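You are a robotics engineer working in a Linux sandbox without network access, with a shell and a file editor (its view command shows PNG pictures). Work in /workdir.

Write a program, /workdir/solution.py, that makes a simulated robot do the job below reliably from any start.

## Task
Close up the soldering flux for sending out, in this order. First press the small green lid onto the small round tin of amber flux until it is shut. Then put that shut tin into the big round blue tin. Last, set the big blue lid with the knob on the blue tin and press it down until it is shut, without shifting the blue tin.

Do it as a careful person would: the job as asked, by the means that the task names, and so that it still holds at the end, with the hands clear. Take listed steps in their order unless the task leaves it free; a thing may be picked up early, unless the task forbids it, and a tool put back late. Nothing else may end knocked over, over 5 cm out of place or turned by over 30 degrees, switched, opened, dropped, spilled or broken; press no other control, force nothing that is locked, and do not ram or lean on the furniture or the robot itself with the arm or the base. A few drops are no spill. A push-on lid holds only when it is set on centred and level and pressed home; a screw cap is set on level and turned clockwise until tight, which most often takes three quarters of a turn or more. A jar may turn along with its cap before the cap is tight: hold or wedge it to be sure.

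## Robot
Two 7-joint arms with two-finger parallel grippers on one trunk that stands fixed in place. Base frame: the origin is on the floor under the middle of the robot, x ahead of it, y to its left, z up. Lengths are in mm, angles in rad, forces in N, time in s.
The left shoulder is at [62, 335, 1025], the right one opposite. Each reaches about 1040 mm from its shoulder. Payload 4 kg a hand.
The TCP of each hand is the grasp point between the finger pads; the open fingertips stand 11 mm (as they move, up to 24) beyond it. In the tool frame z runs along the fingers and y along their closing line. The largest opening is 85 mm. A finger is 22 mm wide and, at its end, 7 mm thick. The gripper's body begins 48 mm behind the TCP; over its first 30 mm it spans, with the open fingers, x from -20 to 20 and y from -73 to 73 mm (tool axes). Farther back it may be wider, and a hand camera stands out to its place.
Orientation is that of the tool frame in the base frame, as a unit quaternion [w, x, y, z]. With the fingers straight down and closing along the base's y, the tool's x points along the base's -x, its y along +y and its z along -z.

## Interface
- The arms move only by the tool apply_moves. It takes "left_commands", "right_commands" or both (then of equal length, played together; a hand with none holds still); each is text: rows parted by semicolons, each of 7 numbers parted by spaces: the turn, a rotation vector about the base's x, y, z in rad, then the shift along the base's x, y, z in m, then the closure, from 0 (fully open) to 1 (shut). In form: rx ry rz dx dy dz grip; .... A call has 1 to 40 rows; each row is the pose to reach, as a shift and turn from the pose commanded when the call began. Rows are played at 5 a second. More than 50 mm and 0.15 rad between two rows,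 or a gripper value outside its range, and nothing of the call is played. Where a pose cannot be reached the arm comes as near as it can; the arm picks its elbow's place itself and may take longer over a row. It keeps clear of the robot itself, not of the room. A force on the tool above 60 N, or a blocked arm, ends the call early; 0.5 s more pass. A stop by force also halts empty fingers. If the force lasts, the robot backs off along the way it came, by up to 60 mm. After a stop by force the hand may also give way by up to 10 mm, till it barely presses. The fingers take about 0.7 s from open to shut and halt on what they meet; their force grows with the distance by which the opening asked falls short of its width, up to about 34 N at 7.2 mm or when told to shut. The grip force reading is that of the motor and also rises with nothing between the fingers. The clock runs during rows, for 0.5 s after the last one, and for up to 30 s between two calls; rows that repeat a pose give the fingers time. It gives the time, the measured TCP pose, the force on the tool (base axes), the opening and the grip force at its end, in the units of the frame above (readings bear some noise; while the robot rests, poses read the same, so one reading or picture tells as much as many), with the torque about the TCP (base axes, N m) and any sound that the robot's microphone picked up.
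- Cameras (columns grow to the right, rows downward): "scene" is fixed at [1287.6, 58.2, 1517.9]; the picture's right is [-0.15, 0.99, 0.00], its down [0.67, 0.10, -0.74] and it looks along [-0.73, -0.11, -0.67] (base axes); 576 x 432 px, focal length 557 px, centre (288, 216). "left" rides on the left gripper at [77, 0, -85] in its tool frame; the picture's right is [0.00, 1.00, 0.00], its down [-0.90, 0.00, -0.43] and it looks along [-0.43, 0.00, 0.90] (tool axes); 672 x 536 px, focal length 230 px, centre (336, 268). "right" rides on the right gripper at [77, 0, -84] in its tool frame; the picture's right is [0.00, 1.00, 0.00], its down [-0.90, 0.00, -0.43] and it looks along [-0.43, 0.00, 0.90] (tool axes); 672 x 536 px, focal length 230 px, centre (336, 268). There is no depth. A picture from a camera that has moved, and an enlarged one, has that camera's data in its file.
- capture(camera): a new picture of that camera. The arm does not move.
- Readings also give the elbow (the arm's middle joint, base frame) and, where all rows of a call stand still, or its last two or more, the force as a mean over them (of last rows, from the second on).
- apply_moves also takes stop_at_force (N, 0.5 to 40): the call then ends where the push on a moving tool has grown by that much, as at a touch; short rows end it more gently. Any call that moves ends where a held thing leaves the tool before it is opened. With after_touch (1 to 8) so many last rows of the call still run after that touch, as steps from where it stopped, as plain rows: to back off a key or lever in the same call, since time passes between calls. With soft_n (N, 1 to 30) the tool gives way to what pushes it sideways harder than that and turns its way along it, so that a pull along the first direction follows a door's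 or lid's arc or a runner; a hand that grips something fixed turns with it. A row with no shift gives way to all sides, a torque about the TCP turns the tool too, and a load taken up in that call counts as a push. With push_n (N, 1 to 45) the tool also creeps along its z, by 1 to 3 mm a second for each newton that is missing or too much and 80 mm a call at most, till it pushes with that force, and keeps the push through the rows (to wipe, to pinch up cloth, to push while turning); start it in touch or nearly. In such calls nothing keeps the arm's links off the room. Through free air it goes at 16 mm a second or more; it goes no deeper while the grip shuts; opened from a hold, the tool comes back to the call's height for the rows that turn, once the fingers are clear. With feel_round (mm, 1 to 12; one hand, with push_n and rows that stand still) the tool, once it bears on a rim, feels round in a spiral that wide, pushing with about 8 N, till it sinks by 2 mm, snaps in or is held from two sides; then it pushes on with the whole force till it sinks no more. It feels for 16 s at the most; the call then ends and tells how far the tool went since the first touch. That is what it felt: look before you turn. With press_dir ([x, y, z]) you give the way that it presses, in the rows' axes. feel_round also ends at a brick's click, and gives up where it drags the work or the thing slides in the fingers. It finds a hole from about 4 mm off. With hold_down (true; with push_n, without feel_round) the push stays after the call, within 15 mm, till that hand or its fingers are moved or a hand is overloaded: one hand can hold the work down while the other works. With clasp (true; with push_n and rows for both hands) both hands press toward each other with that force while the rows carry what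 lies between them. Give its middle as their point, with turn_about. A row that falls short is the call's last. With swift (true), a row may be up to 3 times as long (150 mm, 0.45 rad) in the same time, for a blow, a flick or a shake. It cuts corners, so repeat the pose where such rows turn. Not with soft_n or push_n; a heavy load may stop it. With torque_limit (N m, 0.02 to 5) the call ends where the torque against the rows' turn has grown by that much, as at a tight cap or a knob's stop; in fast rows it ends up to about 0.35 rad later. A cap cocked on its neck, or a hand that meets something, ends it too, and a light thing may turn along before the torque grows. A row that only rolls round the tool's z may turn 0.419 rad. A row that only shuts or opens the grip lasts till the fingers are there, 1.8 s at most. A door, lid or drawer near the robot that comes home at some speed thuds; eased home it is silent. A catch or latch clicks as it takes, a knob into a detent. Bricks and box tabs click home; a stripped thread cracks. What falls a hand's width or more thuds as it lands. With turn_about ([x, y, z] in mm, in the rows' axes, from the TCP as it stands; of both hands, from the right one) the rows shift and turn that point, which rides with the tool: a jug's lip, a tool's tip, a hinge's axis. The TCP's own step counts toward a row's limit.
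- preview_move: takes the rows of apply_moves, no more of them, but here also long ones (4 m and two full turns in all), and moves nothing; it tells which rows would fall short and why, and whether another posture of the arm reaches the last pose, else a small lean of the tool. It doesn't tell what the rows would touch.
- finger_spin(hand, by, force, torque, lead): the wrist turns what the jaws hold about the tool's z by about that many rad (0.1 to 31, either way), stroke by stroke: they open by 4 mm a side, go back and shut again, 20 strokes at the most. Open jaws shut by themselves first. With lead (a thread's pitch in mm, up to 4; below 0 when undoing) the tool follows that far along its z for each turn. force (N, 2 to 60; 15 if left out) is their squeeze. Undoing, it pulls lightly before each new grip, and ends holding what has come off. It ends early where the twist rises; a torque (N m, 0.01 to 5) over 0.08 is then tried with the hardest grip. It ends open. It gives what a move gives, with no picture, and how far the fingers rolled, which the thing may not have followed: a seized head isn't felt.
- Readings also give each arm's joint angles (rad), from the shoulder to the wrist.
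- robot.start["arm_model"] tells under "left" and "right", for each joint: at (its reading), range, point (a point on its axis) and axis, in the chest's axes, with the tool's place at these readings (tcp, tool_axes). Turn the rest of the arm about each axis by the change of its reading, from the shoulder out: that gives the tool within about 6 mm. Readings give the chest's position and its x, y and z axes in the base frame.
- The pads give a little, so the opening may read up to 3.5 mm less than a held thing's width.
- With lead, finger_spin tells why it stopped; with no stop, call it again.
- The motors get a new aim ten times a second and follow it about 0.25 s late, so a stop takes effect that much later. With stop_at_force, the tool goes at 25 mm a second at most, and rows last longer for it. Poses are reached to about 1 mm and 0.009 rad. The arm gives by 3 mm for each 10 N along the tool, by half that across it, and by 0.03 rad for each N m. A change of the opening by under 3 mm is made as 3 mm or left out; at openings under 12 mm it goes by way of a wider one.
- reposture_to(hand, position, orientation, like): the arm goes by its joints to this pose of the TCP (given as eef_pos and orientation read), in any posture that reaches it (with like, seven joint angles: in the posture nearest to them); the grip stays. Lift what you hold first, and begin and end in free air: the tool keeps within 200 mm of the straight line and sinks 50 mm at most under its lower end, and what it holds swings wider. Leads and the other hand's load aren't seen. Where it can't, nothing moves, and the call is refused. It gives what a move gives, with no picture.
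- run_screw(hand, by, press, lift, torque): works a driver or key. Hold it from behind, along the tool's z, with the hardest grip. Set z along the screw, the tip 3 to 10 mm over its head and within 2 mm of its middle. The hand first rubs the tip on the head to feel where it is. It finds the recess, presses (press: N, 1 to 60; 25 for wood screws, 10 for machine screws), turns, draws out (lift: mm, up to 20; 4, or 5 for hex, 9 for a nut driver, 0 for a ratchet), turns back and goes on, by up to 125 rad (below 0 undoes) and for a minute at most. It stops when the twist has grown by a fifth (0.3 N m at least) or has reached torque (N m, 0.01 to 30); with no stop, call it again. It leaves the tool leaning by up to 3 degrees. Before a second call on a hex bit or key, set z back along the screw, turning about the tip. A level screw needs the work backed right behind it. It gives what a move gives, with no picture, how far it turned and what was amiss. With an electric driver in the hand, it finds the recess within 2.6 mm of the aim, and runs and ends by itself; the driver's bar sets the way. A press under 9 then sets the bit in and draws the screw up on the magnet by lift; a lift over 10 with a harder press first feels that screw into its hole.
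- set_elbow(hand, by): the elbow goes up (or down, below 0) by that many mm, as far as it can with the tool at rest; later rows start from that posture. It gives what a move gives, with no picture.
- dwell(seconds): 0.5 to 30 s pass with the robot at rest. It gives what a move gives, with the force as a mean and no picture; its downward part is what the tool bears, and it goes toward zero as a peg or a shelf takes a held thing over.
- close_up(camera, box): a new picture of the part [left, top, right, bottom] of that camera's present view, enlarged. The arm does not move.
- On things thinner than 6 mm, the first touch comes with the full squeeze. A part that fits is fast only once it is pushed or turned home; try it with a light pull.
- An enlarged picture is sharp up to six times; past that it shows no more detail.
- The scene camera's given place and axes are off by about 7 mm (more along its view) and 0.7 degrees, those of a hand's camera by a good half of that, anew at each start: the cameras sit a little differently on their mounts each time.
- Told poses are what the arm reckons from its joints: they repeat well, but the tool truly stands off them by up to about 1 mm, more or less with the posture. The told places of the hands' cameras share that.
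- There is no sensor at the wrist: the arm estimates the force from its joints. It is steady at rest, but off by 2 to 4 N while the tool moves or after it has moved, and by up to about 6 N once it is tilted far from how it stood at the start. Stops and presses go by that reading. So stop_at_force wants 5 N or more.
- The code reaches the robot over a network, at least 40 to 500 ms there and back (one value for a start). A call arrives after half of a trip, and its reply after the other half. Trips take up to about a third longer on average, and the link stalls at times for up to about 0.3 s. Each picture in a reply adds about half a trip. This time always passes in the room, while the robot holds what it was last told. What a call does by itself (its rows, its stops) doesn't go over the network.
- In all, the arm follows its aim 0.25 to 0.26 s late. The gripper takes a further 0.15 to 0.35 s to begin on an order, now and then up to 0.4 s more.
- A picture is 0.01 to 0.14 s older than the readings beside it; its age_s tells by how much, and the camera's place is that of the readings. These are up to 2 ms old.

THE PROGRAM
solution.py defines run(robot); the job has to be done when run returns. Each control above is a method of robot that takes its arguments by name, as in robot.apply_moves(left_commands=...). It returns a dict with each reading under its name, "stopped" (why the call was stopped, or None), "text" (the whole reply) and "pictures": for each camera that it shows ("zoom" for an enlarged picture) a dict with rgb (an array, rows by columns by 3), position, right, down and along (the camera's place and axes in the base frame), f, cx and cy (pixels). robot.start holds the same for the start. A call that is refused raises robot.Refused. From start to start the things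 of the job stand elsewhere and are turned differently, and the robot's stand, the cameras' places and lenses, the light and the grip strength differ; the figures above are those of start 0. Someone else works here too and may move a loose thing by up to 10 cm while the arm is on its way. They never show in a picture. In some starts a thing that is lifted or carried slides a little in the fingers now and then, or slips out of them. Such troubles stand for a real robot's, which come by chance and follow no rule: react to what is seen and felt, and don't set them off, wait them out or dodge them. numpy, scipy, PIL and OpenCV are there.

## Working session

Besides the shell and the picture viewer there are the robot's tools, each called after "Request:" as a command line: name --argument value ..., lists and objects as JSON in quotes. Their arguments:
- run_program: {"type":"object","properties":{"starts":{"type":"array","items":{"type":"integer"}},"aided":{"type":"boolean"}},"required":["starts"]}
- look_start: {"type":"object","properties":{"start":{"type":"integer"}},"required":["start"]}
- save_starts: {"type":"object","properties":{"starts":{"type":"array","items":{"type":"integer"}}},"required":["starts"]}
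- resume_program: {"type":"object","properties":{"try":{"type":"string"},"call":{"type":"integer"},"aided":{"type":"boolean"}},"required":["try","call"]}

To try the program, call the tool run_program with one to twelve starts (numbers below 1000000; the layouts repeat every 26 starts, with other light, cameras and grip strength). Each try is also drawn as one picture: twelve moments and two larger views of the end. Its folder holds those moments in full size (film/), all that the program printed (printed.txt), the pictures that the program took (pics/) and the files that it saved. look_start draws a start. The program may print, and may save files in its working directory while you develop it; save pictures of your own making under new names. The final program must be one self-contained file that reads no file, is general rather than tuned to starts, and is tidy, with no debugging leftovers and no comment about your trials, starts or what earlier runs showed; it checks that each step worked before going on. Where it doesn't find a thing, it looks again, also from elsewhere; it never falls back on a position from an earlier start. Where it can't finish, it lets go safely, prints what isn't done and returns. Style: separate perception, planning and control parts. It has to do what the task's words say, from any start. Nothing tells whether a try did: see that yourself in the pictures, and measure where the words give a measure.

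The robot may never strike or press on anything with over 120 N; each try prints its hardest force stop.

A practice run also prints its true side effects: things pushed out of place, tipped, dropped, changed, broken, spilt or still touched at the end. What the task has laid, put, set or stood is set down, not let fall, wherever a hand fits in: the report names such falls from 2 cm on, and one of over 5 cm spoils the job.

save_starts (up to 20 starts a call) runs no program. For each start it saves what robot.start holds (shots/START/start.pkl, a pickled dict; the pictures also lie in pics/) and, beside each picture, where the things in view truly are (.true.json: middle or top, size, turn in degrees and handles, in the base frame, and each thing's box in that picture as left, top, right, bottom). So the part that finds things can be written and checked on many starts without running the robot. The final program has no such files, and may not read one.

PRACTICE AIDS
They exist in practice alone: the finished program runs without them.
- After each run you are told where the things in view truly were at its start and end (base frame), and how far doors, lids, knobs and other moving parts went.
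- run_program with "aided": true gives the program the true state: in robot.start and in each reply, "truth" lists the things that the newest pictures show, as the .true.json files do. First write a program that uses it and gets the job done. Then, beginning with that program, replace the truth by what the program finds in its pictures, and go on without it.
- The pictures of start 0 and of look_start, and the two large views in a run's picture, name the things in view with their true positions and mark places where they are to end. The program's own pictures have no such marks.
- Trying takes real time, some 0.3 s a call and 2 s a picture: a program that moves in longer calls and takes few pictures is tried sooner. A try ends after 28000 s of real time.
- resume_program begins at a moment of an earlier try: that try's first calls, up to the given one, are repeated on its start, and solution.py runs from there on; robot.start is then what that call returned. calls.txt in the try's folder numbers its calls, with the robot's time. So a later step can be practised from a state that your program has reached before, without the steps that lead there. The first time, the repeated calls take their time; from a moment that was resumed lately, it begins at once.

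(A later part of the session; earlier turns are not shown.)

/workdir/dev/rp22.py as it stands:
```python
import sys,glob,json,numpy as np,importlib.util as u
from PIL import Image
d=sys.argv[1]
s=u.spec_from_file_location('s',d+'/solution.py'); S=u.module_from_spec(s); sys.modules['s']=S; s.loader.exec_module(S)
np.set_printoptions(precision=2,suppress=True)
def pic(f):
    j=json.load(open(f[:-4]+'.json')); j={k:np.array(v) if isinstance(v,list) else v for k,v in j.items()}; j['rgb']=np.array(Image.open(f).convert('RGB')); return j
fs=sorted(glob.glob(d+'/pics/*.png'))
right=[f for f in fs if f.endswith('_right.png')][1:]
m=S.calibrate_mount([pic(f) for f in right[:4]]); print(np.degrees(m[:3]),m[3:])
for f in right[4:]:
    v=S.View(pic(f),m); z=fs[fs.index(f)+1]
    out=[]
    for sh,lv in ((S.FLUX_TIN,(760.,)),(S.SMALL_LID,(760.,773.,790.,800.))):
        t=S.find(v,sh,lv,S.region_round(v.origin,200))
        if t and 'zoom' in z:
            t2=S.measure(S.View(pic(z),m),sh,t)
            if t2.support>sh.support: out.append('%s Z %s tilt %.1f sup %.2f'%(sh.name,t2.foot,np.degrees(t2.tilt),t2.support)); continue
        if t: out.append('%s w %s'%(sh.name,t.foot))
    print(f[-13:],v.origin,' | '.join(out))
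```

Request:
run_program --starts '[39,41,43,45,47,48,49,51]' --aided false

```text
start 39: the program ran to its end; ended at 292 s after 140 calls; force stops 0; side effects: none; picture: runs/034_start39/film.png
truly, at the start (base frame, mm): flux tin middle [728.0, -110.0, 769.0], turned -16.0 degrees; spares tin middle [763.0, 96.0, 802.0], turned -155.0 degrees; lid middle [790.0, 350.0, 777.0], turned -90.0 degrees
truly, at the end (base frame, mm): spares tin middle [763.0, 96.0, 802.0], turned -155.0 degrees; lid middle [763.0, 96.0, 848.0], turned -110.0 degrees; torch slider middle [681.0, -605.0, 792.0], slid to 0.0 (shut 0.0, open 7.0); torch charging plug middle [738.0, -601.0, 797.0], turned -90.0 degrees; yellow torch middle [699.0, -605.0, 775.0], turned -90.0 degrees; soldering iron switch middle [699.0, -685.0, 800.0], turned to -12.0 degrees (shut -12.0, open 12.0); power strip switch middle [790.0, -685.0, 800.0], turned to 12.0 degrees (shut -12.0, open 12.0); soldering iron plug middle [703.0, -758.0, 810.0], turned -90.0 degrees; six volt battery middle [965.0, 495.0, 813.0], turned -93.0 degrees; power strip plug middle [793.0, -758.0, 810.0], turned -90.0 degrees; black meter lead middle [975.0, 333.0, 763.0]; power strip cord middle [895.0, -685.0, 790.0]
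truly, parts that move: soldering iron switch turns from -12 (shut) to 12 (open) degrees: -12 at the start, -12 to -12 on the way, -12 at the end; power strip switch turns from -12 (shut) to 12 (open) degrees: 12 at the start, 12 to 12 on the way, 12 at the end; new power switch button slides from 0 (shut) to 3 (open) mm: -0 at the start, -0 to -0 on the way, -0 at the end; voltmeter dial turns from 0 (shut) to 90 (open) degrees: 0 at the start, 0 to 0 on the way, 0 at the end; brass wool slides from 0 (shut) to 11 (open) mm: -0 at the start, -0 to -0 on the way, -0 at the end; torch slider slides from 0 (shut) to 7 (open) mm: 0 at the start, 0 to 0 on the way, 0 at the end
All three steps are done.

start 41: the program ran to its end; ended at 248 s after 143 calls; force stops 0; side effects: none; picture: runs/034_start41/film.png
truly, at the start (base frame, mm): flux tin middle [581.0, -165.0, 769.0], turned 144.0 degrees; spares tin middle [690.0, 93.0, 802.0], turned -92.0 degrees; lid middle [690.0, 350.0, 777.0], turned -90.0 degrees
truly, at the end (base frame, mm): spares tin middle [690.0, 93.0, 802.0], turned -92.0 degrees; lid middle [690.0, 93.0, 848.0], turned -112.0 degrees; torch charging plug middle [638.0, -601.0, 797.0], turned -90.0 degrees; torch slider middle [581.0, -605.0, 792.0], slid to 0.0 (shut 0.0, open 7.0); yellow torch middle [599.0, -605.0, 775.0], turned -90.0 degrees; six volt battery middle [865.0, 495.0, 813.0], turned -93.0 degrees; soldering iron switch middle [599.0, -685.0, 800.0], turned to -12.0 degrees (shut -12.0, open 12.0); power strip switch middle [690.0, -685.0, 800.0], turned to 12.0 degrees (shut -12.0, open 12.0); black meter lead middle [875.0, 333.0, 763.0]; six volt battery middle [925.0, 491.0, 813.0],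 turned -89.0 degrees; worn power switch button middle [931.0, -478.0, 807.0], slid to -0.0 (shut 0.0, open 3.0); worn power switch middle [939.0, -464.0, 805.0], turned -118.0 degrees; power strip cord middle [795.0, -685.0, 790.0]; charger lead middle [865.0, -611.0, 778.0]; fan bottom plate middle [954.0, -364.0, 787.0], turned -68.0 degrees; soldering iron plug middle [603.0, -758.0, 810.0], turned -90.0 degrees
truly, parts that move: voltmeter dial turns from 0 (shut) to 90 (open) degrees: 0 at the start, 0 to 0 on the way, 0 at the end; torch slider slides from 0 (shut) to 7 (open) mm: 0 at the start, 0 to 0 on the way, 0 at the end; soldering iron switch turns from -12 (shut) to 12 (open) degrees: -12 at the start, -12 to -12 on the way, -12 at the end; power strip switch turns from -12 (shut) to 12 (open) degrees: 12 at the start, 12 to 12 on the way, 12 at the end; new power switch button slides from 0 (shut) to 3 (open) mm: -0 at the start, -0 to -0 on the way, -0 at the end; brass wool slides from 0 (shut) to 11 (open) mm: -0 at the start, -0 to -0 on the way, -0 at the end; worn power switch button slides from 0 (shut) to 3 (open) mm: -0 at the start, -0 to -0 on the way, -0 at the end
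All three steps are done.

start 43: the program ran to its end; ended at 263 s after 146 calls; force stops 0; side effects: none; picture: runs/034_start43/film.png
truly, at the start (base frame, mm): flux tin middle [710.0, -300.0, 769.0], turned -25.0 degrees; spares tin middle [697.0, 76.0, 802.0], turned -76.0 degrees; lid middle [690.0, 350.0, 777.0], turned -90.0 degrees
truly, at the end (base frame, mm): spares tin middle [697.0, 76.0, 802.0], turned -76.0 degrees; lid middle [697.0, 76.0, 848.0], turned -113.0 degrees; torch charging plug middle [638.0, -601.0, 797.0], turned -90.0 degrees; torch slider middle [581.0, -605.0, 792.0], slid to 0.0 (shut 0.0, open 7.0); yellow torch middle [599.0, -605.0, 775.0], turned -90.0 degrees; six volt battery middle [865.0, 495.0, 813.0], turned -93.0 degrees; soldering iron switch middle [599.0, -685.0, 800.0], turned to -12.0 degrees (shut -12.0, open 12.0); power strip switch middle [690.0, -685.0, 800.0], turned to 12.0 degrees (shut -12.0, open 12.0); black meter lead middle [875.0, 333.0, 763.0]; six volt battery middle [925.0, 491.0, 813.0], turned -89.0 degrees; worn power switch button middle [931.0, -478.0, 807.0], slid to -0.0 (shut 0.0, open 3.0); worn power switch middle [939.0, -464.0, 805.0], turned -118.0 degrees; power strip cord middle [795.0, -685.0, 790.0]; charger lead middle [865.0, -611.0, 778.0]; fan bottom plate middle [954.0, -364.0, 787.0], turned -68.0 degrees; soldering iron plug middle [603.0, -758.0, 810.0], turned -90.0 degrees
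truly, parts that move: voltmeter dial turns from 0 (shut) to 90 (open) degrees: 0 at the start, 0 to 0 on the way, 0 at the end; torch slider slides from 0 (shut) to 7 (open) mm: 0 at the start, 0 to 0 on the way, 0 at the end; soldering iron switch turns from -12 (shut) to 12 (open) degrees: -12 at the start, -12 to -12 on the way, -12 at the end; power strip switch turns from -12 (shut) to 12 (open) degrees: 12 at the start, 12 to 12 on the way, 12 at the end; new power switch button slides from 0 (shut) to 3 (open) mm: -0 at the start, -0 to -0 on the way, -0 at the end; worn power switch button slides from 0 (shut) to 3 (open) mm: -0 at the start, -0 to -0 on the way, -0 at the end; fan speed slider slides from 0 (shut) to 5 (open) mm: 0 at the start, 0 to 0 on the way, 0 at the end; brass wool slides from 0 (shut) to 11 (open) mm: -0 at the start, -0 to -0 on the way, -0 at the end
All three steps are done.

start 45: the program ran to its end; ended at 244 s after 140 calls; force stops 0; side effects: none; picture: runs/034_start45/film.png
truly, at the start (base frame, mm): flux tin middle [670.0, -202.0, 769.0], turned 54.0 degrees; spares tin middle [666.0, 24.0, 802.0], turned -17.0 degrees; lid middle [690.0, 300.0, 777.0], turned -90.0 degrees
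truly, at the end (base frame, mm): spares tin middle [666.0, 24.0, 802.0], turned -17.0 degrees; lid middle [666.0, 24.0, 848.0], turned -114.0 degrees; torch charging plug middle [638.0, -651.0, 797.0], turned -90.0 degrees; six volt battery middle [865.0, 445.0, 813.0], turned -93.0 degrees; torch slider middle [581.0, -655.0, 792.0], slid to 0.0 (shut 0.0, open 7.0); yellow torch middle [599.0, -655.0, 775.0], turned -90.0 degrees; six volt battery middle [925.0, 441.0, 813.0], turned -89.0 degrees; black meter lead middle [875.0, 283.0, 763.0]; soldering iron switch middle [599.0, -735.0, 800.0], turned to -12.0 degrees (shut -12.0, open 12.0); power strip switch middle [690.0, -735.0, 800.0], turned to 12.0 degrees (shut -12.0, open 12.0); worn power switch button middle [931.0, -528.0, 807.0], slid to -0.0 (shut 0.0, open 3.0); fan bottom plate middle [954.0, -414.0, 787.0], turned -68.0 degrees; worn power switch middle [939.0, -514.0, 805.0], turned -118.0 degrees; red battery connector middle [961.0, -422.0, 807.0], turned -68.0 degrees; red battery wire middle [973.0, -410.0, 815.0]; black battery wire middle [961.0, -389.0, 796.0]
truly, parts that move: voltmeter dial turns from 0 (shut) to 90 (open) degrees: 0 at the start, 0 to 0 on the way, 0 at the end; torch slider slides from 0 (shut) to 7 (open) mm: 0 at the start, 0 to 0 on the way, 0 at the end; soldering iron switch turns from -12 (shut) to 12 (open) degrees: -12 at the start, -12 to -12 on the way, -12 at the end; power strip switch turns from -12 (shut) to 12 (open) degrees: 12 at the start, 12 to 12 on the way, 12 at the end; new power switch button slides from 0 (shut) to 3 (open) mm: -0 at the start, -0 to -0 on the way, -0 at the end; worn power switch button slides from 0 (shut) to 3 (open)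 mm: -0 at the start, -0 to -0 on the way, -0 at the end; brass wool slides from 0 (shut) to 11 (open) mm: -0 at the start, -0 to -0 on the way, -0 at the end
All three steps are done.

start 47: the program ran to its end; ended at 243 s after 143 calls; force stops 0; side effects: none; picture: runs/034_start47/film.png
truly, at the start (base frame, mm): flux tin middle [639.0, -346.0, 769.0], turned 84.0 degrees; spares tin middle [693.0, -11.0, 802.0], turned 159.0 degrees; lid middle [690.0, 250.0, 777.0], turned -90.0 degrees
truly, at the end (base frame, mm): spares tin middle [693.0, -11.0, 802.0], turned 159.0 degrees; lid middle [693.0, -11.0, 848.0], turned -111.0 degrees; six volt battery middle [865.0, 395.0, 813.0], turned -93.0 degrees; torch charging plug middle [638.0, -701.0, 797.0], turned -90.0 degrees; torch slider middle [581.0, -705.0, 792.0], slid to 0.0 (shut 0.0, open 7.0); six volt battery middle [925.0, 391.0, 813.0], turned -89.0 degrees; yellow torch middle [599.0, -705.0, 775.0], turned -90.0 degrees; fan bottom plate middle [954.0, -464.0, 787.0], turned -68.0 degrees; black meter lead middle [875.0, 233.0, 763.0]; red battery connector middle [961.0, -472.0, 807.0], turned -68.0 degrees; black battery wire middle [961.0, -439.0, 796.0]; worn power switch button middle [931.0, -578.0, 807.0], slid to -0.0 (shut 0.0, open 3.0); worn power switch middle [939.0, -564.0, 805.0], turned -118.0 degrees; red battery wire middle [973.0, -460.0, 815.0]; fan control board middle [969.0, -529.0, 807.0], turned -118.0 degrees; new power switch button middle [896.0, -215.0, 765.0], slid to -0.0 (shut 0.0, open 3.0)
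truly, parts that move: torch slider slides from 0 (shut) to 7 (open) mm: 0 at the start, 0 to 0 on the way, 0 at the end; soldering iron switch turns from -12 (shut) to 12 (open) degrees: -12 at the start, -12 to -12 on the way, -12 at the end; new power switch button slides from 0 (shut) to 3 (open) mm: -0 at the start, -0 to -0 on the way, -0 at the end; voltmeter dial turns from 0 (shut) to 90 (open) degrees: 0 at the start, 0 to 0 on the way, 0 at the end; brass wool slides from 0 (shut) to 11 (open) mm: -0 at the start, -0 to -0 on the way, -0 at the end; worn power switch button slides from 0 (shut) to 3 (open) mm: -0 at the start, -0 to -0 on the way, -0 at the end
All three steps are done.

start 48: the program ran to its end; ended at 283 s after 160 calls; force stops 0; side effects: none; picture: runs/034_start48/film.png
truly, at the start (base frame, mm): flux tin middle [696.0, -274.0, 769.0], turned 85.0 degrees; spares tin middle [760.0, -91.0, 802.0], turned -90.0 degrees; lid middle [740.0, 300.0, 777.0], turned -90.0 degrees
truly, at the end (base frame, mm): spares tin middle [760.0, -91.0, 802.0], turned -90.0 degrees; lid middle [760.0, -91.0, 848.0], turned -118.0 degrees; torch charging plug middle [688.0, -651.0, 797.0], turned -90.0 degrees; torch slider middle [631.0, -655.0, 792.0], slid to 0.0 (shut 0.0, open 7.0); yellow torch middle [649.0, -655.0, 775.0], turned -90.0 degrees; six volt battery middle [915.0, 445.0, 813.0], turned -93.0 degrees; soldering iron switch middle [649.0, -735.0, 800.0], turned to -12.0 degrees (shut -12.0, open 12.0); power strip switch middle [740.0, -735.0, 800.0], turned to 12.0 degrees (shut -12.0, open 12.0); six volt battery middle [975.0, 441.0, 813.0], turned -89.0 degrees; black meter lead middle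 [925.0, 283.0, 763.0]; worn power switch button middle [981.0, -528.0, 807.0], slid to -0.0 (shut 0.0, open 3.0); fan bottom plate middle [1004.0, -414.0, 787.0], turned -68.0 degrees; worn power switch middle [989.0, -514.0, 805.0], turned -118.0 degrees; soldering iron plug middle [653.0, -808.0, 810.0], turned -90.0 degrees; red battery connector middle [1011.0, -422.0, 807.0], turned -68.0 degrees; power strip cord middle [845.0, -735.0, 790.0]
truly, parts that move: torch slider slides from 0 (shut) to 7 (open) mm: 0 at the start, 0 to 0 on the way, 0 at the end; soldering iron switch turns from -12 (shut) to 12 (open) degrees: -12 at the start, -12 to -12 on the way, -12 at the end; power strip switch turns from -12 (shut) to 12 (open) degrees: 12 at the start, 12 to 12 on the way, 12 at the end; new power switch button slides from 0 (shut) to 3 (open) mm: -0 at the start, -0 to -0 on the way, -0 at the end; worn power switch button slides from 0 (shut) to 3 (open) mm: -0 at the start, -0 to -0 on the way, -0 at the end; fan speed slider slides from 0 (shut) to 5 (open) mm: 0 at the start, 0 to 0 on the way, 0 at the end; voltmeter dial turns from 0 (shut) to 90 (open) degrees: 0 at the start, 0 to 0 on the way, 0 at the end; brass wool slides from 0 (shut) to 11 (open) mm: -0 at the start, -0 to -0 on the way, -0 at the end
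All three steps are done.

start 49: the program ran to its end; ended at 265 s after 146 calls; force stops 0; side effects: none; picture: runs/034_start49/film.png
truly, at the start (base frame, mm): flux tin middle [656.0, -161.0, 769.0], turned 134.0 degrees; spares tin middle [644.0, 52.0, 802.0], turned 86.0 degrees; lid middle [690.0, 300.0, 777.0], turned -90.0 degrees
truly, at the end (base frame, mm): spares tin middle [644.0, 52.0, 802.0], turned 86.0 degrees; lid middle [644.0, 52.0, 848.0], turned -113.0 degrees; torch charging plug middle [638.0, -651.0, 797.0], turned -90.0 degrees; torch slider middle [581.0, -655.0, 792.0], slid to 0.0 (shut 0.0, open 7.0); yellow torch middle [599.0, -655.0, 775.0], turned -90.0 degrees; black meter lead middle [875.0, 283.0, 763.0]; soldering iron switch middle [599.0, -735.0, 800.0], turned to -12.0 degrees (shut -12.0, open 12.0); power strip switch middle [690.0, -735.0, 800.0], turned to 12.0 degrees (shut -12.0, open 12.0); worn power switch button middle [931.0, -528.0, 807.0], slid to -0.0 (shut 0.0, open 3.0); fan bottom plate middle [954.0, -414.0, 787.0], turned -68.0 degrees; worn power switch middle [939.0, -514.0, 805.0], turned -118.0 degrees; red battery connector middle [961.0, -422.0, 807.0], turned -68.0 degrees; red battery wire middle [973.0, -410.0, 815.0]; black battery wire middle [961.0, -389.0, 796.0]; fan control board middle [969.0, -479.0, 807.0], turned -118.0 degrees; charger lead middle [865.0, -661.0, 778.0]
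truly, parts that move: voltmeter dial turns from 0 (shut) to 90 (open) degrees: 0 at the start, 0 to 0 on the way, 0 at the end; torch slider slides from 0 (shut) to 7 (open) mm: 0 at the start, 0 to 0 on the way, 0 at the end; soldering iron switch turns from -12 (shut) to 12 (open) degrees: -12 at the start, -12 to -12 on the way, -12 at the end; power strip switch turns from -12 (shut) to 12 (open) degrees: 12 at the start, 12 to 12 on the way, 12 at the end; new power switch button slides from 0 (shut) to 3 (open) mm: -0 at the start, -0 to -0 on the way, -0 at the end; worn power switch button slides from 0 (shut) to 3 (open) mm: -0 at the start, -0 to -0 on the way, -0 at the end
All three steps are done.

start 51: the program ran to its end; ended at 251 s after 146 calls; force stops 0; side effects: none; picture: runs/034_start51/film.png
truly, at the start (base frame, mm): flux tin middle [726.0, -313.0, 769.0], turned 163.0 degrees; spares tin middle [731.0, 11.0, 802.0], turned 102.0 degrees; lid middle [740.0, 350.0, 777.0], turned -90.0 degrees; torch slider middle [631.0, -605.0, 792.0], slid to 0.0 (shut 0.0, open 7.0); soldering iron switch middle [649.0, -685.0, 800.0], turned to -12.0 degrees (shut -12.0, open 12.0)
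truly, at the end (base frame, mm): spares tin middle [731.0, 11.0, 802.0], turned 102.0 degrees; lid middle [731.0, 11.0, 848.0], turned -117.0 degrees; torch slider middle [631.0, -605.0, 792.0], slid to 0.0 (shut 0.0, open 7.0); torch charging plug middle [688.0, -601.0, 797.0], turned -90.0 degrees; yellow torch middle [649.0, -605.0, 775.0], turned -90.0 degrees; soldering iron switch middle [649.0, -685.0, 800.0], turned to -12.0 degrees (shut -12.0, open 12.0); power strip switch middle [740.0, -685.0, 800.0], turned to 12.0 degrees (shut -12.0, open 12.0); soldering iron plug middle [653.0, -758.0, 810.0], turned -90.0 degrees; black meter lead middle [925.0, 333.0, 763.0]; power strip cord middle [845.0, -685.0, 790.0]; power strip plug middle [743.0, -758.0, 810.0], turned -90.0 degrees; worn power switch button middle [981.0, -478.0, 807.0], slid to -0.0 (shut 0.0, open 3.0); charger lead middle [915.0, -611.0, 778.0]; worn power switch middle [989.0, -464.0, 805.0], turned -118.0 degrees; fan bottom plate middle [1004.0, -364.0, 787.0], turned -68.0 degrees; red battery connector middle [1011.0, -372.0, 807.0], turned -68.0 degrees
truly, parts that move: torch slider slides from 0 (shut) to 7 (open) mm: 0 at the start, 0 to 0 on the way, 0 at the end; soldering iron switch turns from -12 (shut) to 12 (open) degrees: -12 at the start, -12 to -12 on the way, -12 at the end; power strip switch turns from -12 (shut) to 12 (open) degrees: 12 at the start, 12 to 12 on the way, 12 at the end; new power switch button slides from 0 (shut) to 3 (open) mm: -0 at the start, -0 to -0 on the way, -0 at the end; worn power switch button slides from 0 (shut) to 3 (open) mm: -0 at the start, -0 to -0 on the way, -0 at the end; fan speed slider slides from 0 (shut) to 5 (open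) mm: 0 at the start, 0 to 0 on the way, 0 at the end; voltmeter dial turns from 0 (shut) to 90 (open) degrees: 0 at the start, 0 to 0 on the way, 0 at the end
All three steps are done.
```

```bash
cd /workdir && python3 dev/verify.py 034; python3 dev/rp22.py runs/034_start48 | cut -c1-150
```

```text
runs/034_start39 green lid foot [771.2  99.  776.4] tilt 0.0 off blue tin centre 10.4
runs/034_start41 green lid foot [699.3  97.6 776.3] tilt 0.0 off blue tin centre 10.1
runs/034_start43 green lid foot [705.5  82.1 775.7] tilt 0.0 off blue tin centre 10.0
runs/034_start45 green lid foot [674.4  28.8 775.6] tilt 0.0 off blue tin centre 10.3
runs/034_start47 green lid foot [701.6  -5.7 774.8] tilt 0.0 off blue tin centre 10.3
runs/034_start48 green lid foot [768.  -86.6 775.7] tilt 0.0 off blue tin centre 9.1
runs/034_start49 green lid foot [652.8  56.2 777.5] tilt 0.0 off blue tin centre 9.1
runs/034_start51 green lid foot [739.4  15.1 775.2] tilt 0.0 off blue tin centre 9.3
[-0.11  0.33  0.16] [ -2.06   0.2  -10.73]
021_right.png [ 757.25  -82.53 1039.64] green lid Z [ 829.32 -248.7   762.12] tilt 0.0 sup 0.65
024_right.png [ 825.83 -241.77 1039.34] flux tin w [ 695.78 -272.95  761.33] | green lid Z [ 829.66 -249.17  760.24] tilt 0.0 sup 1.00
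028_right.png [ 694.01 -266.64 1039.83] flux tin Z [ 695.44 -272.86  761.12] tilt 0.0 sup 1.00 | green lid w [ 828.39 -249.03  762.87]
034_right.png [ 846.73 -218.83  943.73] green lid Z [ 829.7  -249.42  760.79] tilt 0.0 sup 1.00
041_right.png [ 846.84 -218.83  902.04] green lid Z [ 829.03 -248.89  760.94] tilt 0.0 sup 0.88
047_right.png [ 700.76 -325.44  941.73] flux tin Z [ 695.75 -273.19  760.83] tilt 0.0 sup 0.99 | green lid w [ 665.05 -330.95  798.57]
049_right.png [ 700.76 -325.44  941.63] flux tin w [ 695.76 -273.19  760.91] | green lid Z [ 665.44 -331.    800.67] tilt 0.0 sup 0.90
052_right.png [ 730.6  -268.27  942.04] green lid Z [ 696.18 -273.26  800.78] tilt 0.0 sup 0.93
064_right.png [ 701.1  -325.92  942.54] flux tin Z [ 695.66 -273.06  761.08] tilt 0.0 sup 0.97 | green lid w [ 664.9  -330.43  796.72]
066_right.png [ 701.1  -325.92  942.44] flux tin w [ 695.68 -273.06  761.13] | green lid Z [ 665.26 -330.54  798.55] tilt 0.0 sup 0.90
069_right.png [ 732.1  -268.22  943.95] green lid Z [ 696.1  -272.95  800.07] tilt 0.0 sup 0.93
084_right.png [ 731.9  -267.5   971.74] green lid Z [ 697.01 -272.82  774.08] tilt 0.0 sup 0.73
095_right.png [ 728.19 -267.6   970.84] green lid Z [ 696.62 -272.92  773.04] tilt 0.0 sup 0.73
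101_right.png [ 725.98 -266.81  942.12] green lid Z [ 696.49 -272.9   772.64] tilt 0.0 sup 1.00
108_right.png [ 727.75 -267.35  902.23] green lid Z [ 696.87 -272.16  773.36] tilt 0.0 sup 0.82
113_right.png [ 692.75 -313.43  924.73] green lid w [ 661.66 -318.5   793.96]
115_right.png [ 791.34 -266.88  924.33] green lid Z [ 761.68 -276.81  795.51] tilt 0.0 sup 0.83
120_right.png [ 798.55  -76.78 1011.73] 
122_right.png [ 798.54  -76.88 1012.03] 
128_right.png [798.15 -76.79 950.93] green lid Z [767.96 -86.64 775.72] tilt 0.0 sup 1.00
```

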